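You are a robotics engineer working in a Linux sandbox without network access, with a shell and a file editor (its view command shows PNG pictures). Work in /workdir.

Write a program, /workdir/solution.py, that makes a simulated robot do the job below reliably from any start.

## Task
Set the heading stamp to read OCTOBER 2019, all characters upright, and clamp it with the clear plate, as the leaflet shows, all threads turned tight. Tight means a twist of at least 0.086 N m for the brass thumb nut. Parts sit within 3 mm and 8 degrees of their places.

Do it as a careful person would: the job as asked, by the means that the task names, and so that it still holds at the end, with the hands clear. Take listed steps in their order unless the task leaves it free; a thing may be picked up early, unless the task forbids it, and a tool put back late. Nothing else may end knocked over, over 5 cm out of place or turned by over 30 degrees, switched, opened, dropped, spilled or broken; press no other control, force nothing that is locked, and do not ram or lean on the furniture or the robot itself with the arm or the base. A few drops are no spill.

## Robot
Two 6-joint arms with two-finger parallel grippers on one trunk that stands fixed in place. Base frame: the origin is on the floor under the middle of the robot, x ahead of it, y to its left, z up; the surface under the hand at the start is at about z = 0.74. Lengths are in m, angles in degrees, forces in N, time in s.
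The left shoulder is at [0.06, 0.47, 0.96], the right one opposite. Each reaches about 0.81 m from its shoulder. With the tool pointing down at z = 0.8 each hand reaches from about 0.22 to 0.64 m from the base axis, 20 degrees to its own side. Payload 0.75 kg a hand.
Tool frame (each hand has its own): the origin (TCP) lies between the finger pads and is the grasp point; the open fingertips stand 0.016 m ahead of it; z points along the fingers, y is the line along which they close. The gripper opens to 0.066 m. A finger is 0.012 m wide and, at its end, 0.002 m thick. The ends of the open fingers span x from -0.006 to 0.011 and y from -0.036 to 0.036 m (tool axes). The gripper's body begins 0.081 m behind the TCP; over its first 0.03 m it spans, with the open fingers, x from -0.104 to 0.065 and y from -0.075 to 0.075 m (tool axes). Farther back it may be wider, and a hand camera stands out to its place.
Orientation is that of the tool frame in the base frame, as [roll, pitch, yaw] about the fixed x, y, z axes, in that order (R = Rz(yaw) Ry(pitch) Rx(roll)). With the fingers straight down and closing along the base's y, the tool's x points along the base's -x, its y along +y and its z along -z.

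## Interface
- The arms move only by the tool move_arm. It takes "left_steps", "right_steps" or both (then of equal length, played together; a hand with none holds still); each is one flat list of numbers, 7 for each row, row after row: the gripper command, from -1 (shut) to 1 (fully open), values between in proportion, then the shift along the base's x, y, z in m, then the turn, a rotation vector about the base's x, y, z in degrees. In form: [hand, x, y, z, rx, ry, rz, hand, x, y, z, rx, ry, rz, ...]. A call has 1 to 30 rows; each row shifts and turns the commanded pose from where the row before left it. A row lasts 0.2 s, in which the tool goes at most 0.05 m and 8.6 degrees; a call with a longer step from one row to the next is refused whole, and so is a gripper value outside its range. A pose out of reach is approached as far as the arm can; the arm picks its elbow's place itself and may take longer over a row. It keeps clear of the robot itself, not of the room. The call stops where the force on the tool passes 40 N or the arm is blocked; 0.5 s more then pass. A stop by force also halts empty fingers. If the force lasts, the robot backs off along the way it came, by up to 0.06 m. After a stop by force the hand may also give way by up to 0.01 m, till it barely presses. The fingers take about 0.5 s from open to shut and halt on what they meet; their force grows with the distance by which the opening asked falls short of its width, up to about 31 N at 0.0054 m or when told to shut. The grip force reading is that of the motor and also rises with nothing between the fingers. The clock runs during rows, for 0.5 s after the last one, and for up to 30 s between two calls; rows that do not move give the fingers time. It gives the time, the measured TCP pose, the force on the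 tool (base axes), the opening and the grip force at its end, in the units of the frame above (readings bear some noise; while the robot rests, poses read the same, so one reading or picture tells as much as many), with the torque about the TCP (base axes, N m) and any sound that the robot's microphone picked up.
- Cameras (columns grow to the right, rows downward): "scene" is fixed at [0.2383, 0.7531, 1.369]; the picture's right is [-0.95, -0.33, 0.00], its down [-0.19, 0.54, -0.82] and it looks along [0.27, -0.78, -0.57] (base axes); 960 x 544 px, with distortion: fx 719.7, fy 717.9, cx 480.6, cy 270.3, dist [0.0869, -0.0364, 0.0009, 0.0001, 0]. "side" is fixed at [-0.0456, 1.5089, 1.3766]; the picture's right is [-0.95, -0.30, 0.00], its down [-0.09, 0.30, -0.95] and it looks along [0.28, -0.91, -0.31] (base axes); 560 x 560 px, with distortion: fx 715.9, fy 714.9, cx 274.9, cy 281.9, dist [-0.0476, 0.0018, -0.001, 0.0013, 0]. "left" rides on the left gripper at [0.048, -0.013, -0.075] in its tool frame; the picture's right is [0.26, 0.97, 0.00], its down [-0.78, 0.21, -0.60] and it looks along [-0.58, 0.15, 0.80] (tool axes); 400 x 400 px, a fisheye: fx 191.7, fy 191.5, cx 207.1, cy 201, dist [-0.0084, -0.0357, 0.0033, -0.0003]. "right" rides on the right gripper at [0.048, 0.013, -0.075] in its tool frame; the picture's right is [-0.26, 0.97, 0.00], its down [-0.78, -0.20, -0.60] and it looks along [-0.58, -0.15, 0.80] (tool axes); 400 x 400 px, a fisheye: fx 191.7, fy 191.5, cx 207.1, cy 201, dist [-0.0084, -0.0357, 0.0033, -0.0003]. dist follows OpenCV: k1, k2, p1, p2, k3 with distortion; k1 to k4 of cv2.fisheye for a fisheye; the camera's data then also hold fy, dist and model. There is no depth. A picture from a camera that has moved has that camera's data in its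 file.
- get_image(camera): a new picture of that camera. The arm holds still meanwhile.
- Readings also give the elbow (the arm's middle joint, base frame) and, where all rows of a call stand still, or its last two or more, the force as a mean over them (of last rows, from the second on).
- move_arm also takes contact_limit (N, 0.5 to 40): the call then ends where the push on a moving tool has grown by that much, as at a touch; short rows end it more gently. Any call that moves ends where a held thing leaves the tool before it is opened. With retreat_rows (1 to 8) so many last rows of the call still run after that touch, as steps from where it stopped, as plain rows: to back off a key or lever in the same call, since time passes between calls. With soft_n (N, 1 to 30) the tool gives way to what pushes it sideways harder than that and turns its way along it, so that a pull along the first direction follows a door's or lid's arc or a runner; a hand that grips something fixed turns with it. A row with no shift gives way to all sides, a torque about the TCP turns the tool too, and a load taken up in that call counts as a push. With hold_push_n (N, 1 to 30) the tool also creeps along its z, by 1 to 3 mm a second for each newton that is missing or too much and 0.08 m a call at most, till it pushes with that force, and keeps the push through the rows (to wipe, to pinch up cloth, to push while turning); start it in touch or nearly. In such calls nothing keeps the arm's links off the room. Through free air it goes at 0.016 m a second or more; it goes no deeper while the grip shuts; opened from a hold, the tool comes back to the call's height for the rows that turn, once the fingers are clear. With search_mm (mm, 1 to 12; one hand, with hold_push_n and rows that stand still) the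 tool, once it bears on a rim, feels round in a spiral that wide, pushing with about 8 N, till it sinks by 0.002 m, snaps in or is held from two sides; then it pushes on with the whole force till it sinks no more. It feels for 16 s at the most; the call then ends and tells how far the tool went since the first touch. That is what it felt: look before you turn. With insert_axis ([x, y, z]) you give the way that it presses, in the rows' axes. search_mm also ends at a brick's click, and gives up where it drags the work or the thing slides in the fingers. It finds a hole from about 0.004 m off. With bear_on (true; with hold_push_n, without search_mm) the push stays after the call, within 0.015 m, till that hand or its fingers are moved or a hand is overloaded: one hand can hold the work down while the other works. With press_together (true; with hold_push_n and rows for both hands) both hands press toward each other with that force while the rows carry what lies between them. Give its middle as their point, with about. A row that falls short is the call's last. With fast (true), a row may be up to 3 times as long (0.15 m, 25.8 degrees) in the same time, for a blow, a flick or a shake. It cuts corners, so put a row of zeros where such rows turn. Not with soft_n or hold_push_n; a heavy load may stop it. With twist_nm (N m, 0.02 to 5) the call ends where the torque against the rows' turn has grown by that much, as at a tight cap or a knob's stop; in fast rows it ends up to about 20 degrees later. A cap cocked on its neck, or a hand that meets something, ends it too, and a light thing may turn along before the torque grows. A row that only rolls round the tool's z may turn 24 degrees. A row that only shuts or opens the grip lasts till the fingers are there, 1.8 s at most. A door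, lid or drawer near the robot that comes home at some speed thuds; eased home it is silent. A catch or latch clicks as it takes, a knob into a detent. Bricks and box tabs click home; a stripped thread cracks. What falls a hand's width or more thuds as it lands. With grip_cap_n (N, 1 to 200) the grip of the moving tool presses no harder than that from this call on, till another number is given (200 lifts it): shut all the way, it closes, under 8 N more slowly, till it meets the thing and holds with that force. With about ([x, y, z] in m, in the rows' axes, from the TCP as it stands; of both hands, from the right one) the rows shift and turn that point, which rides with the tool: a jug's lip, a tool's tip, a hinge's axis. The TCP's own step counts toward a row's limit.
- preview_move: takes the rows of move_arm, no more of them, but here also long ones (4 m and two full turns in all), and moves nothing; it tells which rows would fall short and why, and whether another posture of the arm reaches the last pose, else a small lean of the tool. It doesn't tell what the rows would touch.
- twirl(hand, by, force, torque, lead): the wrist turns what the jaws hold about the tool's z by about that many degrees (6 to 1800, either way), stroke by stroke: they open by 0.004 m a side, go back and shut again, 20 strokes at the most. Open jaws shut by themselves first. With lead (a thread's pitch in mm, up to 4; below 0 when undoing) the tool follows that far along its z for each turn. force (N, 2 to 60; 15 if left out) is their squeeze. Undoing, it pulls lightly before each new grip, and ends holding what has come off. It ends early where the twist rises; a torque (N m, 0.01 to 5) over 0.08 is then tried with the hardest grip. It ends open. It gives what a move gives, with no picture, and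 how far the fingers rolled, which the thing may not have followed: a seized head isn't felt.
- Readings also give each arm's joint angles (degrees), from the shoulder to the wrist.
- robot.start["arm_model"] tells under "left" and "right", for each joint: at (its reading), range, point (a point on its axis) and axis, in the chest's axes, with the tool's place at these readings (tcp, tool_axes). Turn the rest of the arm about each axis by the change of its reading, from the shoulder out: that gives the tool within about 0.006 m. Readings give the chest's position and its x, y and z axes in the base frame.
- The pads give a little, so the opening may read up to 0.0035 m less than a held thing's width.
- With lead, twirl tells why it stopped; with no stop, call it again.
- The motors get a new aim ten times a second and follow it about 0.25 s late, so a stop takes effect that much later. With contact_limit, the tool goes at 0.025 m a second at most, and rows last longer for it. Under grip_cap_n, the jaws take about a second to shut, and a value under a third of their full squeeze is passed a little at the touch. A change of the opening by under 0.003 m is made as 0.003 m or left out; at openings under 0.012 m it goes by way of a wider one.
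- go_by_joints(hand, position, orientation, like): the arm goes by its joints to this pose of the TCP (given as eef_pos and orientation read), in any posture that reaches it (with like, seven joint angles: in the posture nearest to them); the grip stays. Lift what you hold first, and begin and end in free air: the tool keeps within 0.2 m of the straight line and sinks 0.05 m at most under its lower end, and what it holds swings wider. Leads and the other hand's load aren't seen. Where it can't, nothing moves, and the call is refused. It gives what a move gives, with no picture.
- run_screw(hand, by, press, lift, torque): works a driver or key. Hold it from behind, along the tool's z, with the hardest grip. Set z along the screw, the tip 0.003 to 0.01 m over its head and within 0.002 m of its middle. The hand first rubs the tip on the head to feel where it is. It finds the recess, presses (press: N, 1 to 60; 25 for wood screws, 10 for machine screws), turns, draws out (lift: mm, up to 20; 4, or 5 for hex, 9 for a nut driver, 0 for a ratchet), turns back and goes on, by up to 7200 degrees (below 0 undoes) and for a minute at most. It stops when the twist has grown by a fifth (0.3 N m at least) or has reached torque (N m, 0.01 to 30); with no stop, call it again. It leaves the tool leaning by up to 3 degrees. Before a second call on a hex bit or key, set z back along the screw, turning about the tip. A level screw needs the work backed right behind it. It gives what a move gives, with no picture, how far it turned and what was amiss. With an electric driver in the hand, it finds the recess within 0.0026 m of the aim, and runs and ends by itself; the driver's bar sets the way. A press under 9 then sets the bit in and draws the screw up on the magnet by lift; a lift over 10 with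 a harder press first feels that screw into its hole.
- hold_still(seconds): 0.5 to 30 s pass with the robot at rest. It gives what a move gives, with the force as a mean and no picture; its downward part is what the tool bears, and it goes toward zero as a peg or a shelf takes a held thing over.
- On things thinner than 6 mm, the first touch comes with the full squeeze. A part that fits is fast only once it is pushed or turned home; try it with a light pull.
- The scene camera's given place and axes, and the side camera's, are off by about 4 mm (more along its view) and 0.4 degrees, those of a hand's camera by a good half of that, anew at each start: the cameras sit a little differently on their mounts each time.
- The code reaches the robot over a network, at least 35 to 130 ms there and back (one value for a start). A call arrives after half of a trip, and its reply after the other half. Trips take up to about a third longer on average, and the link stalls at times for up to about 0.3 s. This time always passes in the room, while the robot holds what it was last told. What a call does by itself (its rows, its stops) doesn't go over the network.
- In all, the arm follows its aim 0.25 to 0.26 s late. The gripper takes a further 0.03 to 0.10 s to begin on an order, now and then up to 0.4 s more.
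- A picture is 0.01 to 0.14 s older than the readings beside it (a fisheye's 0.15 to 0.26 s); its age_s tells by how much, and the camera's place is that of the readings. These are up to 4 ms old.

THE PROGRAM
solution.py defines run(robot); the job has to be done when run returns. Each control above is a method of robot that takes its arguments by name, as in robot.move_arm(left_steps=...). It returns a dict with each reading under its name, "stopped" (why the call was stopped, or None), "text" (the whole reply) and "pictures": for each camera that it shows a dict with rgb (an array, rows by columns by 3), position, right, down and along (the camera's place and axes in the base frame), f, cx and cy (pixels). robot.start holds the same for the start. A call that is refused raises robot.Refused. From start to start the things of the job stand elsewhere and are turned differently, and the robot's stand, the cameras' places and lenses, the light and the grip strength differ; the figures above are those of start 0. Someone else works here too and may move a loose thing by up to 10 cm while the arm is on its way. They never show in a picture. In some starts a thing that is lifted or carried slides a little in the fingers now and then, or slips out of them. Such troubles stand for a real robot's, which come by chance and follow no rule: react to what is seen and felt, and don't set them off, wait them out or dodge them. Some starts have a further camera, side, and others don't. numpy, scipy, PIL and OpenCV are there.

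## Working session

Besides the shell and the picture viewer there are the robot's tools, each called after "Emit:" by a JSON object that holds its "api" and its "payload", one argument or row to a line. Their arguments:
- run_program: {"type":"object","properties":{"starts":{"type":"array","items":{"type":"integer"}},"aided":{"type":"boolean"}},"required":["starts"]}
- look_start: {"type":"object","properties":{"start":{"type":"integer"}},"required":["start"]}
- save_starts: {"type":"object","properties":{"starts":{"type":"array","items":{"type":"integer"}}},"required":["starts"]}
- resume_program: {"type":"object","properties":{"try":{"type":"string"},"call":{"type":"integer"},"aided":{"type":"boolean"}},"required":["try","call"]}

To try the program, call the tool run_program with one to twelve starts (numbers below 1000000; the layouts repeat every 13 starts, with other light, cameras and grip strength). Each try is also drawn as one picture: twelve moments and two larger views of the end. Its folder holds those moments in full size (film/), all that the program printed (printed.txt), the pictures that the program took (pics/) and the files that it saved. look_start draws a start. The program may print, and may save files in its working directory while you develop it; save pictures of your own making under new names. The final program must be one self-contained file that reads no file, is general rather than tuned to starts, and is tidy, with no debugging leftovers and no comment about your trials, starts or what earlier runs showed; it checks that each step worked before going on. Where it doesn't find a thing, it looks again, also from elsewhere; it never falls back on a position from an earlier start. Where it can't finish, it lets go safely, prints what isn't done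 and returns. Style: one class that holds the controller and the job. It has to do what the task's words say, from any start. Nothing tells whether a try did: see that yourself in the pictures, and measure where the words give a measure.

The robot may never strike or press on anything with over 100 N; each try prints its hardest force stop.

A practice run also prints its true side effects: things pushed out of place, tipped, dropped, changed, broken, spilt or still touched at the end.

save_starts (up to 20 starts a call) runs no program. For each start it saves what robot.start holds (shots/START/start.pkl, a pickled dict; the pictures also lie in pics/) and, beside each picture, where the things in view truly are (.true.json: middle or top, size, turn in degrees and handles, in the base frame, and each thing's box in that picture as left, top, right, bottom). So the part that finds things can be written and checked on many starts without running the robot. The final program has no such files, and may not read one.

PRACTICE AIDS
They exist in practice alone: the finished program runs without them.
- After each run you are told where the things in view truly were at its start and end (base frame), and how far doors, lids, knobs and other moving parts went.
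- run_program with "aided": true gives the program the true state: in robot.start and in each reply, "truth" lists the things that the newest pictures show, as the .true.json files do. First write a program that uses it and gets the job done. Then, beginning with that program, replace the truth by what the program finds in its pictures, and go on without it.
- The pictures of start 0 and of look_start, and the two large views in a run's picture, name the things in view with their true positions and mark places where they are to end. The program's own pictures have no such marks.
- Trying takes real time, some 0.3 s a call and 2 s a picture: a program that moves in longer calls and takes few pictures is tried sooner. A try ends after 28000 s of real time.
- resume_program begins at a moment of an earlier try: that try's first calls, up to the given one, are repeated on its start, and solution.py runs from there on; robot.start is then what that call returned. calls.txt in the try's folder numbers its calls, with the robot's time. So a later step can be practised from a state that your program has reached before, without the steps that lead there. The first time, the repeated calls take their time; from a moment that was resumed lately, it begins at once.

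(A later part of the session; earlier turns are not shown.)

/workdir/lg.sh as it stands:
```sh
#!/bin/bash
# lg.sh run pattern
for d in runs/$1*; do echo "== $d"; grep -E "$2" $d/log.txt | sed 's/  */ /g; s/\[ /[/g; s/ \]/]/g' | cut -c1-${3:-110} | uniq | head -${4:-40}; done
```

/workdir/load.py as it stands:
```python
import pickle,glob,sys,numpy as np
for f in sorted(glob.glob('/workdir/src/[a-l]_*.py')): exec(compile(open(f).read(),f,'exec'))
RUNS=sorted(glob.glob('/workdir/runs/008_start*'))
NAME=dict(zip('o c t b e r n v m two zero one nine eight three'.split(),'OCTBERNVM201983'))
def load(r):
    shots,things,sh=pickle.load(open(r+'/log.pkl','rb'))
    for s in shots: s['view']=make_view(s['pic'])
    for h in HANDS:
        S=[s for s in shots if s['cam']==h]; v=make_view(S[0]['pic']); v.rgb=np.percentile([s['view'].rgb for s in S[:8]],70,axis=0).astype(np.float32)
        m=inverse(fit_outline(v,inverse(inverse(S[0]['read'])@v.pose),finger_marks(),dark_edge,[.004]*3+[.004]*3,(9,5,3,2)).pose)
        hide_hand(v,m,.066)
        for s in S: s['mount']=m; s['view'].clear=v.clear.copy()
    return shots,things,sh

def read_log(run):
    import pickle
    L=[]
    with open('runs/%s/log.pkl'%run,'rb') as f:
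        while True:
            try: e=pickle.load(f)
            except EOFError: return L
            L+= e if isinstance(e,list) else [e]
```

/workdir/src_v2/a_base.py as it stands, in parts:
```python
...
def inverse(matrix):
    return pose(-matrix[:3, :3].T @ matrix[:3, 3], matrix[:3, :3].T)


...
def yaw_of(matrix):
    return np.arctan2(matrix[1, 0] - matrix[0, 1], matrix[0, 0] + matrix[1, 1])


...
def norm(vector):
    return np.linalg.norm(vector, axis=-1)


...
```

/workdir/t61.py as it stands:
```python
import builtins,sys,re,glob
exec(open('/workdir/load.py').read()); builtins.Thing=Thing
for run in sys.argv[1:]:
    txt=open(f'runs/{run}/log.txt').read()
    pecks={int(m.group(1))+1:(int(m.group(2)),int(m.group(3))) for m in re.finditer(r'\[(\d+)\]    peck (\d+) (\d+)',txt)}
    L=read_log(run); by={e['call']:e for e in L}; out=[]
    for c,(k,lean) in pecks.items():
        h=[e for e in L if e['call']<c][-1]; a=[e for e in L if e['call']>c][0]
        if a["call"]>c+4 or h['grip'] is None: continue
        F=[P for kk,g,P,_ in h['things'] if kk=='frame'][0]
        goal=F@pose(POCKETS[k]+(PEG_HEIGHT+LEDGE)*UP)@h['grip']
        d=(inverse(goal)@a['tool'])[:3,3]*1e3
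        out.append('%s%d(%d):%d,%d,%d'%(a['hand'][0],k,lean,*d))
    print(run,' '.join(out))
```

Emit:
{"api": "run_program", "payload": {
  "starts": [328,329,330,333,335,337,339,340]
}}

```text
start 328: the program ran to its end; ended at 1559 s after 633 calls; force stops 0; side effects: none; picture: runs/065_start328/film.png
truly, at the start (base frame, m): stamp frame middle [0.368, -0.105, 0.765], turned 172.0 degrees; letter o peg middle [0.363, 0.151, 0.756], turned -128.0 degrees; letter c peg middle [0.575, 0.335, 0.756], turned -6.0 degrees; letter t peg middle [0.324, 0.062, 0.756], turned 154.0 degrees; letter o peg middle [0.478, 0.067, 0.756], turned 63.0 degrees; letter b peg middle [0.661, 0.247, 0.756], turned -125.0 degrees; letter e peg middle [0.512, 0.333, 0.756], turned 9.0 degrees; letter r peg middle [0.431, 0.045, 0.756], turned 59.0 degrees; figure two peg middle [0.315, -0.191, 0.756], turned -169.0 degrees; figure zero peg middle [0.511, -0.35, 0.756], turned -129.0 degrees; figure one peg middle [0.568, -0.365, 0.756], turned 104.0 degrees; figure nine peg middle [0.588, -0.242, 0.756], turned 122.0 degrees; clear clamp plate middle [0.579, -0.017, 0.753], turned 75.0 degrees; brass thumb nut middle [0.592, -0.177, 0.747], turned 21.0 degrees; brass thumb nut middle [0.676, -0.334, 0.747], turned 14.0 degrees; letter m peg middle [0.478, 0.153, 0.764], turned -90.0 degrees
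truly, at the end (base frame, m): stamp frame middle [0.368, -0.106, 0.765], turned 167.0 degrees; letter o peg middle [0.363, -0.124, 0.758], turned 167.0 degrees; letter c peg middle [0.403, -0.133, 0.758], turned 167.0 degrees; letter t peg middle [0.383, -0.128, 0.758], turned 167.0 degrees; letter o peg middle [0.423, -0.137, 0.758], turned 167.0 degrees; letter b peg middle [0.344, -0.119, 0.758], turned 167.0 degrees; letter e peg middle [0.324, -0.114, 0.758], turned 167.0 degrees; letter r peg middle [0.303, -0.11, 0.758], turned 167.0 degrees; figure two peg middle [0.402, -0.095, 0.758], turned 167.0 degrees; figure zero peg middle [0.381, -0.091, 0.758], turned 167.0 degrees; figure one peg middle [0.361, -0.087, 0.758], turned 167.0 degrees; figure nine peg middle [0.341, -0.082, 0.758], turned 167.0 degrees; clear clamp plate middle [0.368, -0.106, 0.788], turned 167.0 degrees; brass thumb nut middle [0.45, -0.125, 0.788], turned -18.0 degrees; brass thumb nut middle [0.285, -0.087, 0.788], turned 160.0 degrees; figure three peg middle [0.501, -0.277, 0.764], turned 180.0 degrees

start 329: the program ran to its end; ended at 1572 s after 630 calls; force stops 0; side effects: none; picture: runs/065_start329/film.png
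truly, at the start (base frame, m): stamp frame middle [0.414, -0.106, 0.765], turned 51.0 degrees; letter o peg middle [0.397, 0.043, 0.756], turned 121.0 degrees; letter c peg middle [0.538, -0.048, 0.756], turned -67.0 degrees; letter t peg middle [0.554, 0.269, 0.756], turned 157.0 degrees; letter o peg middle [0.426, 0.2, 0.756], turned -175.0 degrees; letter b peg middle [0.65, 0.029, 0.756], turned 149.0 degrees; letter e peg middle [0.617, 0.071, 0.756], turned -4.0 degrees; letter r peg middle [0.559, -0.09, 0.756], turned -156.0 degrees; figure two peg middle [0.399, -0.393, 0.748], turned 78.0 degrees; figure zero peg middle [0.6, -0.381, 0.756], turned -56.0 degrees; figure one peg middle [0.388, -0.32, 0.756], turned -133.0 degrees; figure nine peg middle [0.467, -0.276, 0.756], turned 69.0 degrees; clear clamp plate middle [0.623, -0.146, 0.753], turned -95.0 degrees; brass thumb nut middle [0.542, -0.2, 0.747], turned 32.0 degrees; brass thumb nut middle [0.342, -0.279, 0.747], turned -73.0 degrees; figure eight peg middle [0.501, -0.339, 0.764], turned -92.0 degrees
truly, at the end (base frame, m): stamp frame middle [0.394, -0.126, 0.765], turned 51.0 degrees; letter o peg middle [0.342, -0.163, 0.758], turned 51.0 degrees; letter c peg middle [0.355, -0.147, 0.758], turned 51.0 degrees; letter t peg middle [0.367, -0.131, 0.758], turned 51.0 degrees; letter o peg middle [0.381, -0.115, 0.758], turned 51.0 degrees; letter b peg middle [0.393, -0.099, 0.758], turned 51.0 degrees; letter e peg middle [0.406, -0.083, 0.758], turned 51.0 degrees; letter r peg middle [0.419, -0.068, 0.758], turned 51.0 degrees; figure two peg middle [0.389, -0.161, 0.758], turned 51.0 degrees; figure zero peg middle [0.402, -0.145, 0.758], turned 51.0 degrees; figure one peg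 middle [0.414, -0.13, 0.758], turned 51.0 degrees; figure nine peg middle [0.427, -0.114, 0.758], turned 51.0 degrees; clear clamp plate middle [0.394, -0.126, 0.788], turned 51.0 degrees; brass thumb nut middle [0.447, -0.06, 0.788], turned -5.0 degrees; brass thumb nut middle [0.341, -0.192, 0.788], turned 166.0 degrees; figure three peg middle [0.499, -0.423, 0.764], turned 178.0 degrees

start 330: the program ran to its end; ended at 1629 s after 656 calls; force stops 0; side effects: none; picture: runs/065_start330/film.png
truly, at the start (base frame, m): stamp frame middle [0.482, -0.125, 0.765], turned -90.0 degrees; letter o peg middle [0.428, 0.092, 0.756], turned -137.0 degrees; letter c peg middle [0.695, 0.189, 0.756], turned -159.0 degrees; letter t peg middle [0.361, -0.31, 0.756], turned 146.0 degrees; letter o peg middle [0.647, -0.184, 0.756], turned -86.0 degrees; letter b peg middle [0.591, -0.106, 0.756], turned -72.0 degrees; letter e peg middle [0.431, 0.234, 0.756], turned -11.0 degrees; letter r peg middle [0.567, -0.044, 0.756], turned -80.0 degrees; figure two peg middle [0.613, -0.461, 0.756], turned 42.0 degrees; figure zero peg middle [0.665, -0.253, 0.756], turned -117.0 degrees; figure one peg middle [0.407, -0.443, 0.756], turned -44.0 degrees; figure nine peg middle [0.393, -0.407, 0.756], turned -176.0 degrees; clear clamp plate middle [0.358, -0.131, 0.753], turned -71.0 degrees; brass thumb nut middle [0.553, -0.154, 0.747], turned 150.0 degrees; brass thumb nut middle [0.623, -0.309, 0.747], turned 146.0 degrees; figure eight peg middle [0.501, -0.293, 0.764], turned -90.0 degrees
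truly, at the end (base frame, m): stamp frame middle [0.463, -0.141, 0.765], turned -79.0 degrees; letter o peg middle [0.481, -0.137, 0.758], turned -79.0 degrees; letter c peg middle [0.473, -0.097, 0.758], turned -79.0 degrees; letter t peg middle [0.477, -0.117, 0.758], turned -79.0 degrees; letter o peg middle [0.469, -0.077, 0.758], turned -79.0 degrees; letter b peg middle [0.485, -0.157, 0.758], turned -79.0 degrees; letter e peg middle [0.488, -0.178, 0.758], turned -80.0 degrees; letter r peg middle [0.492, -0.197, 0.758], turned -79.0 degrees; figure two peg middle [0.439, -0.114, 0.758], turned -79.0 degrees; figure zero peg middle [0.444, -0.134, 0.758], turned -79.0 degrees; figure one peg middle [0.447, -0.154, 0.758], turned -79.0 degrees; figure nine peg middle [0.451, -0.174, 0.758], turned -79.0 degrees; clear clamp plate middle [0.464, -0.14, 0.788], turned -79.0 degrees; brass thumb nut middle [0.447, -0.057, 0.788], turned 178.0 degrees; brass thumb nut middle [0.479, -0.224, 0.788], turned 45.0 degrees; figure three peg middle [0.501, -0.377, 0.764], turned -180.0 degrees

start 333: the program ran to its end; ended at 1548 s after 664 calls; force stops 0; side effects: none; picture: runs/065_start333/film.png
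truly, at the start (base frame, m): stamp frame middle [0.435, -0.097, 0.765], turned -8.0 degrees; letter o peg middle [0.473, 0.251, 0.756], turned -129.0 degrees; letter c peg middle [0.326, 0.133, 0.756], turned 6.0 degrees; letter t peg middle [0.513, 0.215, 0.756], turned 150.0 degrees; letter o peg middle [0.604, 0.13, 0.756], turned 35.0 degrees; letter b peg middle [0.426, 0.069, 0.756], turned -120.0 degrees; letter e peg middle [0.343, -0.009, 0.756], turned -155.0 degrees; letter r peg middle [0.653, -0.044, 0.756], turned -11.0 degrees; figure two peg middle [0.625, -0.284, 0.756], turned 86.0 degrees; figure zero peg middle [0.385, -0.341, 0.756], turned -146.0 degrees; figure one peg middle [0.642, -0.413, 0.756], turned -151.0 degrees; figure nine peg middle [0.491, -0.178, 0.756], turned -77.0 degrees; clear clamp plate middle [0.593, -0.153, 0.753], turned -90.0 degrees; brass thumb nut middle [0.458, -0.456, 0.747], turned -81.0 degrees; brass thumb nut middle [0.555, -0.356, 0.747], turned 171.0 degrees; figure eight peg middle [0.501, -0.293, 0.764], turned -90.0 degrees
truly, at the end (base frame, m): stamp frame middle [0.434, -0.104, 0.765], turned -7.0 degrees; letter o peg middle [0.436, -0.086, 0.758], turned -7.0 degrees; letter c peg middle [0.395, -0.081, 0.758], turned -7.0 degrees; letter t peg middle [0.415, -0.083, 0.758], turned -7.0 degrees; letter o peg middle [0.375, -0.079, 0.758], turned -6.0 degrees; letter b peg middle [0.456, -0.088, 0.758], turned -7.0 degrees; letter e peg middle [0.476, -0.091, 0.758], turned -7.0 degrees; letter r peg middle [0.496, -0.093, 0.758], turned -7.0 degrees; figure two peg middle [0.401, -0.118, 0.758], turned -7.0 degrees; figure zero peg middle [0.421, -0.121, 0.758], turned -7.0 degrees; figure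 one peg middle [0.441, -0.123, 0.758], turned -7.0 degrees; figure nine peg middle [0.462, -0.125, 0.758], turned -7.0 degrees; clear clamp plate middle [0.434, -0.103, 0.788], turned -7.0 degrees; brass thumb nut middle [0.518, -0.113, 0.788], turned -3.0 degrees; brass thumb nut middle [0.349, -0.094, 0.788], turned 133.0 degrees; figure three peg middle [0.501, -0.377, 0.764], turned 180.0 degrees

start 335: the program ran to its end; ended at 1421 s after 573 calls; force stops 0; side effects: none; picture: runs/065_start335/film.png
truly, at the start (base frame, m): stamp frame middle [0.494, -0.017, 0.765], turned -88.0 degrees; letter o peg middle [0.641, -0.051, 0.756], turned -2.0 degrees; letter c peg middle [0.325, -0.034, 0.756], turned -147.0 degrees; letter t peg middle [0.455, 0.359, 0.756], turned -74.0 degrees; letter o peg middle [0.406, -0.109, 0.756], turned -164.0 degrees; letter b peg middle [0.314, 0.115, 0.756], turned 72.0 degrees; letter e peg middle [0.61, 0.255, 0.756], turned 43.0 degrees; letter r peg middle [0.516, 0.335, 0.756], turned 102.0 degrees; figure two peg middle [0.617, -0.234, 0.756], turned 58.0 degrees; figure zero peg middle [0.352, -0.117, 0.756], turned 146.0 degrees; figure one peg middle [0.556, -0.14, 0.756], turned -89.0 degrees; figure nine peg middle [0.578, -0.206, 0.756], turned -40.0 degrees; clear clamp plate middle [0.637, 0.092, 0.753], turned -90.0 degrees; brass thumb nut middle [0.597, -0.335, 0.747], turned -67.0 degrees; brass thumb nut middle [0.417, -0.019, 0.747], turned 107.0 degrees; letter m peg middle [0.478, 0.153, 0.764], turned -90.0 degrees
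truly, at the end (base frame, m): stamp frame middle [0.452, -0.023, 0.765], turned -61.0 degrees; letter o peg middle [0.468, -0.014, 0.758], turned -60.0 degrees; letter c peg middle [0.447, 0.021, 0.758], turned -61.0 degrees; letter t peg middle [0.457, 0.004, 0.758], turned -61.0 degrees; letter o peg middle [0.437, 0.04, 0.758], turned -60.0 degrees; letter b peg middle [0.478, -0.032, 0.758], turned -61.0 degrees; letter e peg middle [0.488, -0.049, 0.758], turned -61.0 degrees; letter r peg middle [0.498, -0.068, 0.758], turned -61.0 degrees; figure two peg middle [0.421, -0.005, 0.758], turned -61.0 degrees; figure zero peg middle [0.431, -0.022, 0.758], turned -61.0 degrees; figure one peg middle [0.442, -0.041, 0.758], turned -61.0 degrees; figure nine peg middle [0.451, -0.058, 0.758], turned -61.0 degrees; clear clamp plate middle [0.452, -0.022, 0.788], turned -61.0 degrees; brass thumb nut middle [0.494, -0.097, 0.788], turned 61.0 degrees; brass thumb nut middle [0.41, 0.051, 0.788], turned 16.0 degrees; figure three peg middle [0.501, -0.277, 0.764], turned -180.0 degrees

start 337: the program ran to its end; ended at 1520 s after 613 calls; force stops 0; side effects: none; picture: runs/065_start337/film.png
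truly, at the start (base frame, m): stamp frame middle [0.367, -0.054, 0.765], turned -117.0 degrees; letter o peg middle [0.514, 0.071, 0.748], turned 89.0 degrees; letter c peg middle [0.639, 0.017, 0.756], turned -132.0 degrees; letter t peg middle [0.639, -0.182, 0.756], turned -108.0 degrees; letter o peg middle [0.475, 0.052, 0.756], turned 44.0 degrees; letter b peg middle [0.308, 0.139, 0.756], turned -86.0 degrees; letter e peg middle [0.475, 0.351, 0.756], turned -89.0 degrees; letter r peg middle [0.268, 0.107, 0.756], turned -67.0 degrees; figure two peg middle [0.509, -0.129, 0.756], turned -180.0 degrees; figure zero peg middle [0.385, -0.344, 0.756], turned 43.0 degrees; figure one peg middle [0.394, -0.211, 0.756], turned 105.0 degrees; figure nine peg middle [0.298, -0.19, 0.756], turned -96.0 degrees; clear clamp plate middle [0.58, -0.015, 0.753], turned -88.0 degrees; brass thumb nut middle [0.56, -0.275, 0.747], turned -110.0 degrees; brass thumb nut middle [0.316, -0.268, 0.747], turned -146.0 degrees; figure three peg middle [0.501, -0.277, 0.764], turned 180.0 degrees
truly, at the end (base frame, m): stamp frame middle [0.369, -0.054, 0.765], turned -119.0 degrees; letter o peg middle [0.385, -0.062, 0.758], turned -119.0 degrees; letter c peg middle [0.405, -0.027, 0.758], turned -119.0 degrees; letter t peg middle [0.395, -0.045, 0.758], turned -119.0 degrees; letter o peg middle [0.415, -0.009, 0.758], turned -119.0 degrees; letter b peg middle [0.375, -0.081, 0.758], turned -119.0 degrees; letter e peg middle [0.365, -0.099, 0.758], turned -119.0 degrees; letter r peg middle [0.356, -0.116, 0.758], turned -119.0 degrees; figure two peg middle [0.369, -0.019, 0.758], turned -119.0 degrees; figure zero peg middle [0.359, -0.036, 0.758], turned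 -119.0 degrees; figure one peg middle [0.349, -0.054, 0.758], turned -119.0 degrees; figure nine peg middle [0.339, -0.072, 0.758], turned -119.0 degrees; clear clamp plate middle [0.37, -0.055, 0.788], turned -119.0 degrees; brass thumb nut middle [0.329, -0.129, 0.788], turned -79.0 degrees; brass thumb nut middle [0.41, 0.02, 0.788], turned 158.0 degrees; figure three peg middle [0.501, -0.277, 0.764], turned 180.0 degrees

start 339: the program ran to its end; ended at 1522 s after 642 calls; force stops 0; side effects: none; picture: runs/065_start339/film.png
truly, at the start (base frame, m): stamp frame middle [0.519, -0.138, 0.765], turned 6.0 degrees; letter o peg middle [0.382, -0.177, 0.756], turned 18.0 degrees; letter c peg middle [0.418, -0.004, 0.756], turned -104.0 degrees; letter t peg middle [0.488, -0.065, 0.756], turned -84.0 degrees; letter o peg middle [0.622, 0.04, 0.756], turned -2.0 degrees; letter b peg middle [0.363, -0.111, 0.756], turned -149.0 degrees; letter e peg middle [0.653, -0.124, 0.756], turned 41.0 degrees; letter r peg middle [0.631, 0.088, 0.756], turned -130.0 degrees; figure two peg middle [0.603, -0.392, 0.756], turned -31.0 degrees; figure zero peg middle [0.323, -0.392, 0.756], turned 148.0 degrees; figure one peg middle [0.535, -0.343, 0.756], turned -141.0 degrees; figure nine peg middle [0.294, -0.343, 0.748], turned 19.0 degrees; clear clamp plate middle [0.314, 0.108, 0.753], turned 97.0 degrees; brass thumb nut middle [0.536, -0.265, 0.747], turned -47.0 degrees; brass thumb nut middle [0.556, -0.452, 0.747], turned -44.0 degrees; letter m peg middle [0.478, 0.053, 0.764], turned -90.0 degrees
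truly, at the end (base frame, m): stamp frame middle [0.49, -0.147, 0.765], turned -38.0 degrees; letter o peg middle [0.453, -0.094, 0.758], turned -39.0 degrees; letter c peg middle [0.469, -0.107, 0.758], turned -39.0 degrees; letter t peg middle [0.485, -0.12, 0.758], turned -38.0 degrees; letter o peg middle [0.501, -0.133, 0.758], turned -39.0 degrees; letter b peg middle [0.517, -0.146, 0.758], turned -38.0 degrees; letter e peg middle [0.533, -0.158, 0.758], turned -39.0 degrees; letter r peg middle [0.549, -0.171, 0.758], turned -39.0 degrees; figure two peg middle [0.454, -0.142, 0.758], turned -38.0 degrees; figure zero peg middle [0.471, -0.155, 0.758], turned -38.0 degrees; figure one peg middle [0.486, -0.167, 0.758], turned -39.0 degrees; figure nine peg middle [0.503, -0.18, 0.758], turned -39.0 degrees; clear clamp plate middle [0.49, -0.147, 0.788], turned 141.0 degrees; brass thumb nut middle [0.423, -0.094, 0.788], turned 35.0 degrees; brass thumb nut middle [0.556, -0.2, 0.788], turned 92.0 degrees; figure three peg middle [0.392, -0.336, 0.764], turned 166.0 degrees

start 340: the program ran to its end; ended at 1517 s after 598 calls; force stops 0; side effects: none; picture: runs/065_start340/film.png
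truly, at the start (base frame, m): stamp frame middle [0.48, -0.02, 0.765], turned -90.0 degrees; letter o peg middle [0.63, 0.215, 0.756], turned -91.0 degrees; letter c peg middle [0.376, 0.037, 0.756], turned 179.0 degrees; letter t peg middle [0.369, -0.031, 0.756], turned -174.0 degrees; letter o peg middle [0.348, -0.085, 0.756], turned -102.0 degrees; letter b peg middle [0.643, 0.181, 0.756], turned 167.0 degrees; letter e peg middle [0.353, 0.09, 0.756], turned 36.0 degrees; letter r peg middle [0.559, 0.092, 0.756], turned -68.0 degrees; figure two peg middle [0.302, -0.047, 0.756], turned -175.0 degrees; figure zero peg middle [0.61, -0.241, 0.756], turned -33.0 degrees; figure one peg middle [0.561, -0.372, 0.756], turned -176.0 degrees; figure nine peg middle [0.553, -0.259, 0.756], turned 141.0 degrees; clear clamp plate middle [0.609, -0.046, 0.753], turned -69.0 degrees; brass thumb nut middle [0.365, -0.267, 0.747], turned -121.0 degrees; brass thumb nut middle [0.565, -0.181, 0.747], turned 94.0 degrees; letter m peg middle [0.478, 0.153, 0.764], turned -90.0 degrees
truly, at the end (base frame, m): stamp frame middle [0.478, -0.015, 0.765], turned -88.0 degrees; letter o peg middle [0.495, -0.015, 0.758], turned -88.0 degrees; letter c peg middle [0.494, 0.027, 0.758], turned -88.0 degrees; letter t peg middle [0.495, 0.005, 0.758], turned -88.0 degrees; letter o peg middle [0.493, 0.047, 0.758], turned -88.0 degrees; letter b peg middle [0.497, -0.035, 0.758], turned -88.0 degrees; letter e peg middle [0.497, -0.055, 0.758], turned -88.0 degrees; letter r peg middle [0.498, -0.076, 0.758], turned -88.0 degrees; figure two peg middle [0.459, 0.015, 0.758], turned -88.0 degrees; figure zero peg middle [0.46, -0.006, 0.758], turned -88.0 degrees; figure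 one peg middle [0.461, -0.026, 0.758], turned -88.0 degrees; figure nine peg middle [0.461, -0.047, 0.758], turned -88.0 degrees; clear clamp plate middle [0.478, -0.016, 0.788], turned -88.0 degrees; brass thumb nut middle [0.48, -0.1, 0.788], turned -58.0 degrees; brass thumb nut middle [0.475, 0.07, 0.788], turned 133.0 degrees; figure three peg middle [0.501, -0.277, 0.764], turned 180.0 degrees
```

```bash
cd /workdir; ./lg.sh 065 "Setback|Done|Not done|Traceback|sits plate|text|relaxed" 150 200; python3 t61.py $(cd runs; ls -d 065_*); grep -h pushed runs/065_*/log.txt | awk '{print $0}' | sed 's/.*pushed \[\(.*\)\] \[.*/\1/' | awk '{print $3}' | sort -n | tr '\n' ' '
```

```text
== runs/065_start328
[250] relaxed [-0.2 0.1 -0.] [3.5, 4.7, -1.2]
[372] sits plate [-0.5 -0.9] 0.48 1.0
[631] sits plate [-0.6 -0.3] 0.47 1.0
[633] Done.
== runs/065_start329
[153] relaxed [-0.3 0. -0.1] [-0.9, -2.0, -1.8]
[159] relaxed [0.2 0.7 0.3] [0.0, -0.2, -0.2]
[407] sits plate [-0.3 -0.4] 0.55 0.98
[628] sits plate [0.3 -1.2] 0.6 1.0
[630] Done.
== runs/065_start330
[136] relaxed [-0.9 -0.7 -0.1] [-12.2, -10.9, -0.8]
[179] relaxed [-0.1 0.1 -0.] [-2.6, -1.1, -0.6]
[359] sits plate [0.5 -0.2] 0.54 1.0
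[654] sits plate [0.5 -0.3] 0.49 1.0
[656] Done.
== runs/065_start333
[327] text move_arm ['stopped in row 6 (right hand): the held thing left the tool; the commanded pose is now the measured one']
[327] Setback: the right arm has stopped: stopped in row 6 (right hand): the held thing left the tool; the commanded pose is now the measured one
[345] sits plate [-1.1 -0.7] 0.57 1.0
[525] Setback: the fingers don't get down to their grip
[662] sits plate [-1.1 -0.8] 0.49 1.0
[664] Done.
== runs/065_start335
[333] sits plate [0.6 0.6] 0.55 0.97
[571] sits plate [0.5 -0.5] 0.49 1.0
[573] Done.
== runs/065_start337
[362] sits plate [-0.7 0.2] 0.53 0.99
[459] text move_arm ['stopped in row 4 (right hand): the held thing left the tool; the commanded pose is now the measured one']
[459] Setback: the right arm has stopped: stopped in row 4 (right hand): the held thing left the tool; the commanded pose is now the measured one
[611] sits plate [-0.6 -0.6] 0.48 1.0
[613] Done.
== runs/065_start339
[335] relaxed [-0.4 -0.3 -0.] [-4.0, -2.4, -2.8]
[416] sits plate [-1. -0.1] 0.53 0.99
[640] sits plate [-0.8 -0.] 0.5 1.0
[642] Done.
== runs/065_start340
[281] relaxed [-0.3 -0.2 -0.] [6.0, -5.9, -1.4]
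[342] sits plate [-0.3 0.9] 0.49 0.97
[596] sits plate [-0.5 -0.5] 0.34 1.0
[598] Done.
065_start328 r0(0):-2,4,-43 r1(0):-2,4,-42 r2(0):-3,4,-43 r3(1):0,-3,-32 r4(0):-1,7,-42 r5(0):-1,-2,-36 r6(0):-3,0,-31 r7(0):-4,6,-45 r8(0):2,-1,-29 r9(1):-2,3,-38 r10(1):-3,3,-41
065_start329 r0(0):-2,0,-43 r1(0):-4,0,-41 r2(1):-2,-1,-45 r2(0):1,2,-33 r3(1):-6,0,-43 r4(0):3,0,-29 r5(0):1,0,-29 r6(0):0,0,-40 r7(1):0,-1,-29 r8(1):0,2,-32 r9(0):-3,0,-43 r10(0):1,1,-30
065_start330 r0(4):-4,-5,-41 r1(0):1,2,-28 r2(0):-3,-5,-41 r3(0):0,-1,-31 r4(0):0,0,-28 r5(0):1,6,-43 r6(0):0,0,-31 r7(1):1,0,-47 r8(8):1,2,-28 r9(0):2,4,-41 r10(1):-2,-5,-42
065_start333 r0(0):0,0,-31 r1(0):0,0,-33 r2(0):1,0,-29 r3(1):0,0,-28 r4(0):0,0,-27 r5(0):0,0,-27 r6(0):0,1,-30 r7(0):-4,7,-42 r8(0):-1,1,-29 r9(0):1,-3,-29 r10(0):-7,7,-42
065_start335 l0(0):3,0,-32 l1(4):0,-1,-38 l2(8):-2,0,-40 l3(16):2,1,-29 l4(20):4,0,-27 l5(29):-9,-1,-40 l6(32):-9,0,-42 r7(0):4,8,-41 r8(0):0,-2,-30 r9(8):0,2,-28 r10(0):0,1,-30
065_start337 l0(4):0,0,-33 r1(0):-6,0,-43 r2(0):1,0,-30 r3(0):0,-2,-33 r4(0):1,0,-31 r5(0):0,-1,-33 r6(13):-5,0,-39 r7(0):-4,0,-43 r8(0):-5,0,-42 r9(0):-5,0,-41 r10(1):-1,0,-33
065_start339 r0(0):0,3,-43 r1(4):0,-5,-39 r2(4):0,-5,-44 r3(0):0,-3,-25 r3(0):0,0,-29 r4(0):0,0,-28 r5(8):-1,3,-42 r6(0):0,0,-30 r7(0):0,5,-43 r8(0):2,-5,-42 r9(0):0,0,-34 r10(0):0,0,-28
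065_start340 l0(16):-2,3,-43 l1(16):-2,3,-43 r2(28):4,2,-29 r3(20):5,2,-27 r4(16):-4,-1,-44 r5(12):4,2,-25 r6(4):-4,-3,-44 l7(8):0,1,-40 l8(16):0,0,-33 r9(9):-2,-1,-40 r10(0):-1,-3,-26
-0.3 0.5 0.5 0.5 0.6 0.9 1.1 1.1 1.3 1.4 1.4 1.4 1.5 1.6 1.6 1.7 1.7 1.8 1.8 1.8 1.8 1.8 1.8 1.9 1.9 1.9 1.9 1.9 2. 2.1 2.1 2.1 2.2 2.3 2.5 2.5 2.5 2.8 2.8 3.2 3.6 11. 11.2 
```

```bash
cd /workdir && for r in runs/065_*; do echo == $r; grep "stroke" $r/log.txt | awk '$4>0.07 || $7=="True" {printf "%s:%s:%s:%s:%s ", $3,$4,$5,$6,substr($7,1,1)} END{print ""}'; done
```

```text
== runs/065_start328
1:0.06:2249:197:T 0:0.06:2140:89:T 1:0.095:2271:22:T 0:0.095:2163:22:T 1:0.095:2291:20:T 0:0.095:2208:45:F 0:0.095:2241:33:T 0:0.095:2243:2:T 
== runs/065_start329
1:0.06:2407:56:T 0:0.06:2079:28:T 1:0.095:2412:4:T 0:0.095:2102:22:T 1:0.095:2415:3:T 0:0.095:2107:6:T 
== runs/065_start330
1:0.06:2287:235:T 0:0.06:2093:42:T 1:0.095:2321:34:T 0:0.095:2111:18:T 1:0.095:2347:26:T 1:0.095:2374:27:T 1:0.095:2400:26:T 1:0.095:2433:33:T 1:0.095:2477:44:F 1:0.095:2522:45:F 1:0.095:2566:44:F 1:0.095:2611:45:F 1:0.095:2655:44:F 0:0.095:2127:17:T 
== runs/065_start333
1:0.06:1087:188:T 1:0.06:2365:14:T 0:0.06:2079:28:T 1:0.095:2381:16:T 0:0.095:2123:44:F 0:0.095:2145:21:T 1:0.095:2426:45:F 1:0.095:2444:18:T 0:0.095:2167:23:T 0:0.095:2192:25:T 0:0.095:2237:45:F 0:0.095:2272:35:T 0:0.095:2316:44:F 0:0.095:2321:5:T 
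== runs/065_start335
1:0.06:2257:205:T 0:0.06:2126:74:T 1:0.095:2259:2:T 0:0.095:2170:44:F 0:0.095:2177:7:T 1:0.095:2260:1:T 0:0.095:2190:14:T 
== runs/065_start337
1:0.06:2335:284:T 0:0.06:2069:18:T 1:0.095:2338:3:T 0:0.095:2104:35:T 1:0.095:2340:2:T 0:0.095:2116:12:T 
== runs/065_start339
1:0.06:2211:159:T 0:0.06:2187:135:T 1:0.095:2226:15:T 0:0.095:2224:38:T 1:0.095:2241:15:T 0:0.095:2241:17:T 
== runs/065_start340
1:0.06:2286:235:T 0:0.06:2075:23:T 1:0.095:2321:35:T 0:0.095:2093:18:T 1:0.095:2324:3:T 0:0.095:2137:44:T 0:0.095:2145:8:T 
```

```bash
cd /workdir && awk -F'[][]' '$2>=140 && $2<=165' runs/065_start329/log.txt | cut -c1-150; echo; grep -n "peck 3" -A6 runs/065_start339/log.txt | cut -c1-150; echo; awk -F'[][]' '$2>=318 && $2<=346' runs/065_start333/log.txt | cut -c1-150; echo;  awk -F'[][]' '$2>=440 && $2<=560' runs/065_start333/log.txt | cut -c1-150
```

```text
[146]    descended [ 0.9 -0.2  1.1]
[147]    took right peg T width 0.0148 lean 0 room 0.03
[150]    frame [ 0.7 -0.2] -0.04
[151]    peck 2 1 [ 1.7 -1.3 19. ] [-0.4, -0.6, 19.7]
[153]    sync
[153]    relaxed [-0.3  0.  -0.1] [-0.9, -2.0, -1.8]
[153]    search [ 0.1 -0.4 14.9] 
[156]    frame [-0.   0.1] -0.03
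[157]    peck 2 0 [-0.   0.8 15.9] [2.1, 1.3, 5.5]
[159]    sync
[159]    relaxed [0.2 0.7 0.3] [0.0, -0.2, -0.2]
[159]    search [-0.4  0.3  2.5] 
[162]    frame [-0.9  0.6] 0.13
[162] setting peg 4, O 376.8

60:[184]    peck 3 0 [-0.6 -0.  10.2] [0.4, 0.1, 3.6]
61-[185]    pushed [-0.5  0.3  1.1] [2.7, 0.6, 7.6]
62-[188]    frame [-0.3  0.1] -0.06
63-[190]    frame [-1.  -0.5] -1.27
64-[190]    frame [0.4 0.7] 1.2
65-[192]    frame [-0.6 -0.5] -1.33
66-[197]    frame [ 0.2 -0.4] 0.16
--
74:[214]    peck 3 0 [ 0.6 -0.3 10.1] [2.6, 1.3, 4.9]
75-[215]    pushed [ 0.7 -0.3  0.5] [-9.6, -7.0, 6.6]
76-[218]    frame [ 0.1 -0.1] -0.23
77-[218] setting peg 5, B 461.9
78-[221]    frame [-0.2  0.5] -0.17
79-[222]    descended [-0.9  1.5  0.7]
80-[223]    took right peg B width 0.0149 lean 0 room 0.021

[319]    sync
[321]    frame [-0.3  0. ] -0.06
[321] laying the plate on 708.5
[325]    descended [-0.2 -0.2  0.2]
[326]    took right plate None width 0.0149 lean 12 room 0.03
[327]    text move_arm ['stopped in row 6 (right hand): the held thing left the tool; the commanded pose is now the measured one']
[327] Setback: the right arm has stopped: stopped in row 6 (right hand): the held thing left the tool; the commanded pose is now the measured one
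[330]    sync
[332]    frame [0.6 0.4] 0.13
[332]    loose plate False True 0 [ 0.587 -0.159  0.753] 0 0.2 False
[335]    loose plate False True 0 [ 0.587 -0.159  0.753] 0 0.13 True
[336]    descended [ 0.3 -0.8  1.6]
[337]    took right plate None width 0.0149 lean 12 room 0.03
[340]    frame [-0.8 -0.2] -0.14
[340]    frame [-0.   0.2] 0.07
[341]    plate peck 12 [ 1.  -0.   5.2] [0.8, 0.9, 3.4]
[342]    plate seat -0.1
[345]    frame [0.4 0.1] -0.07
[345]    sits plate [-1.1 -0.7] 0.57 1.0
[345] starting nut 1 752.4

[441]    sits nut [ 1.4 -0.3] 0.69 0.99
[441]    frame [ 1.4 -0.3] 0.0
[442]    descended [ 1.2  0.3 -0.1]
[445]    stroke 1 0.06 599 299 False 0.0177 [-0.4  0.6 -7.1] [] 
[451]    sits nut [0.5 0.1] 0.67 0.99
[451]    frame [0.5 0.1] 0.0
[452]    descended [-0.1  0.9  2. ]
[455]    stroke 1 0.06 899 300 False 0.0177 [-1.  -0.5 -5.1] [] 
[461]    sits nut [-0.3 -0.2] 0.68 1.0
[461]    frame [-0.3 -0.2] 0.0
[462]    descended [1.6 0.6 4.5]
[465]    descended [ 0.2  0.3 -0.9]
[467]    stroke 1 0.06 1087 188 True 0.0174 [ 0.1  0.1 -8. ] [] 
[471]    sync
[474]    sits nut [-0.2 -0. ] 0.7 1.0
[474]    frame [-0.2 -0. ] 0.0
[475]    descended [-0.2 -0.3  0.2]
[478]    stroke 1 0.06 1387 300 False 0.0177 [ 0.   1.3 -6.5] [] 
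[484]    sits nut [ 0.2 -0.1] 0.71 1.0
[484]    frame [ 0.2 -0.1] 0.0
[485]    descended [-0.7 -1.  -0.4]
[488]    stroke 1 0.06 1687 300 False 0.0177 [-1.2 -3.  -6.9] [] 
[494]    sits nut [-0.4 -3.6] 0.69 1.0
[494]    frame [-0.4 -3.6] 0.0
[495]    descended [0.1 2.3 0.1]
[498]    stroke 1 0.06 1986 300 False 0.0177 [ 0.8  2.3 -7.3] [] 
[502]    sync
[506]    sits nut [0.7 1.3] 0.68 1.0
[506]    frame [0.7 1.3] 0.0
[507]    descended [-0.1 -0.8 -0.3]
[509]    stroke 1 0.06 2052 66 False 0.018 [-0.  -1.1 -6.3] [] 
[511] seating nut 2 1270.6
[513]    sync
[516]    sits nut [-0.1 -0.5] 0.68 1.0
[516]    frame [-0.1 -0.5] 0.0
[517]    descended [1.2 2.3 4.1]
[520]    descended [-2.  -0.7 -2.3]
[523]    descended [-0.9 -1.3 -2.9]
[525] Setback: the fingers don't get down to their grip
[528]    sits nut [ 0.2 -0.1] 0.69 1.0
[528]    frame [ 0.2 -0.1] 0.0
[529]    descended [-1.5 -1.6 -2.3]
[532]    descended [0.4 0.1 1.9]
[535]    stroke 1 0.06 2351 299 False 0.0177 [-0.5 -0.6 -4.5] [] 
[541]    sits nut [ 0.2 -1.5] 0.67 1.0
[541]    frame [ 0.2 -1.5] 0.0
[542]    descended [-0.5 -0.1  0.5]
[544]    stroke 1 0.06 2365 14 True 0.0177 [ 0.2 -0.2 -6.5] [] 
[546] seating nut 1 1350.8
[548]    sync
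[551]    sits nut [-0.4  4.8] 0.65 0.98
[551]    frame [-0.4  4.8] 0.0
[552]    descended [-0.3 -0.3  0.2]
[554]    stroke 0 0.06 2079 28 True 0.0177 [-0.2 -0.3 -5. ] [] 
[556] tightening nut 2 1366.5
[558]    sync
```

```bash
cd /workdir && awk -F'[][]' '$2>=150 && $2<=218' runs/065_start339/log.txt | cut -c1-150; python3 - <<'EOF'
import builtins
exec(open('/workdir/load.py').read()); builtins.Thing=Thing
for e in read_log('065_start339'):
    if 183<=e['call']<=220:
        F=[P for k,g,P,_ in e['things'] if k=='frame'][0]
        print(e['call'], e['held'], e['glyph'], [(g,np.round((inverse(F)@P)[:3,3]*1e3).tolist(), round(np.degrees(yaw_of(inverse(F)@P)))) for k,g,P,_ in e['things'] if k=='peg' and norm((inverse(F)@P)[:2,3])<.07])
EOF
```

```text
[152]    frame [-0.5  0.3] -0.09
[152] setting peg 4, O 307.1
[154]    sync
[164]    descended [-0.4 -2.3  0.3]
[165]    took left peg O width 0.0149 lean 45 room 0.005
[168]    set down [ 0.36 -0.18] [-0.4  1.  -2. ]
[172]    sync
[179]    descended [ 0.5 -0.5  0.8]
[180]    took right peg O width 0.0149 lean 0 room 0.029
[183]    frame [ 0.1 -0.7] -0.08
[183]    frame [0.3 0.1] 0.16
[184]    peck 3 0 [-0.6 -0.  10.2] [0.4, 0.1, 3.6]
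[185]    pushed [-0.5  0.3  1.1] [2.7, 0.6, 7.6]
[188]    frame [-0.3  0.1] -0.06
[190]    frame [-1.  -0.5] -1.27
[190]    frame [0.4 0.7] 1.2
[192]    frame [-0.6 -0.5] -1.33
[197]    frame [ 0.2 -0.4] 0.16
[198]    descended [-1.2 -0.1  0.1]
[199]    took right peg O width 0.0149 lean 0 room 0.001
[203]    set down [ 0.3  -0.14] [-0.6  0.   1.8]
[209]    descended [1.2 0.6 0.4]
[210]    took right peg O width 0.0149 lean 0 room 0.03
[213]    frame [-0. -1.] 0.14
[213]    frame [0.5 0.7] 1.17
[214]    peck 3 0 [ 0.6 -0.3 10.1] [2.6, 1.3, 4.9]
[215]    pushed [ 0.7 -0.3  0.5] [-9.6, -7.0, 6.6]
[218]    frame [ 0.1 -0.1] -0.23
[218] setting peg 5, B 461.9
183 peg O [('O', [-62.0, 18.0, 35.0], 1), ('C', [-41.0, 18.0, 35.0], 0), ('T', [-20.0, 18.0, 35.0], 0)]
188 None None [('O', [-62.0, 18.0, 35.0], 1), ('C', [-41.0, 18.0, 35.0], 0), ('T', [-20.0, 18.0, 35.0], 0), ('O', [0.0, 18.0, 35.0], 0)]
190 None None [('O', [-61.0, 18.0, 35.0], 1), ('C', [-41.0, 18.0, 35.0], 0), ('T', [-20.0, 18.0, 35.0], 0), ('O', [-0.0, 18.0, 35.0], 180)]
192 None None [('O', [-61.0, 18.0, 35.0], 1), ('C', [-41.0, 18.0, 35.0], 0), ('T', [-20.0, 18.0, 35.0], 0), ('O', [-0.0, 18.0, 35.0], 180)]
194 None None [('O', [-62.0, 18.0, 35.0], 2), ('C', [-41.0, 18.0, 35.0], 1), ('T', [-20.0, 18.0, 35.0], 2), ('O', [0.0, 19.0, 35.0], -178)]
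197 None None [('O', [-62.0, 18.0, 35.0], 2), ('C', [-41.0, 18.0, 35.0], 1), ('T', [-20.0, 18.0, 35.0], 2), ('O', [0.0, 19.0, 35.0], -178)]
208 None None [('O', [-61.0, 18.0, 35.0], 2), ('C', [-41.0, 18.0, 35.0], 1), ('T', [-20.0, 18.0, 35.0], 2)]
213 peg O [('O', [-61.0, 18.0, 35.0], 2), ('C', [-41.0, 18.0, 35.0], 1), ('T', [-20.0, 18.0, 35.0], 2)]
218 None None [('O', [-61.0, 18.0, 35.0], 2), ('C', [-41.0, 18.0, 35.0], 1), ('T', [-20.0, 18.0, 35.0], 2), ('O', [0.0, 18.0, 35.0], 0)]
```

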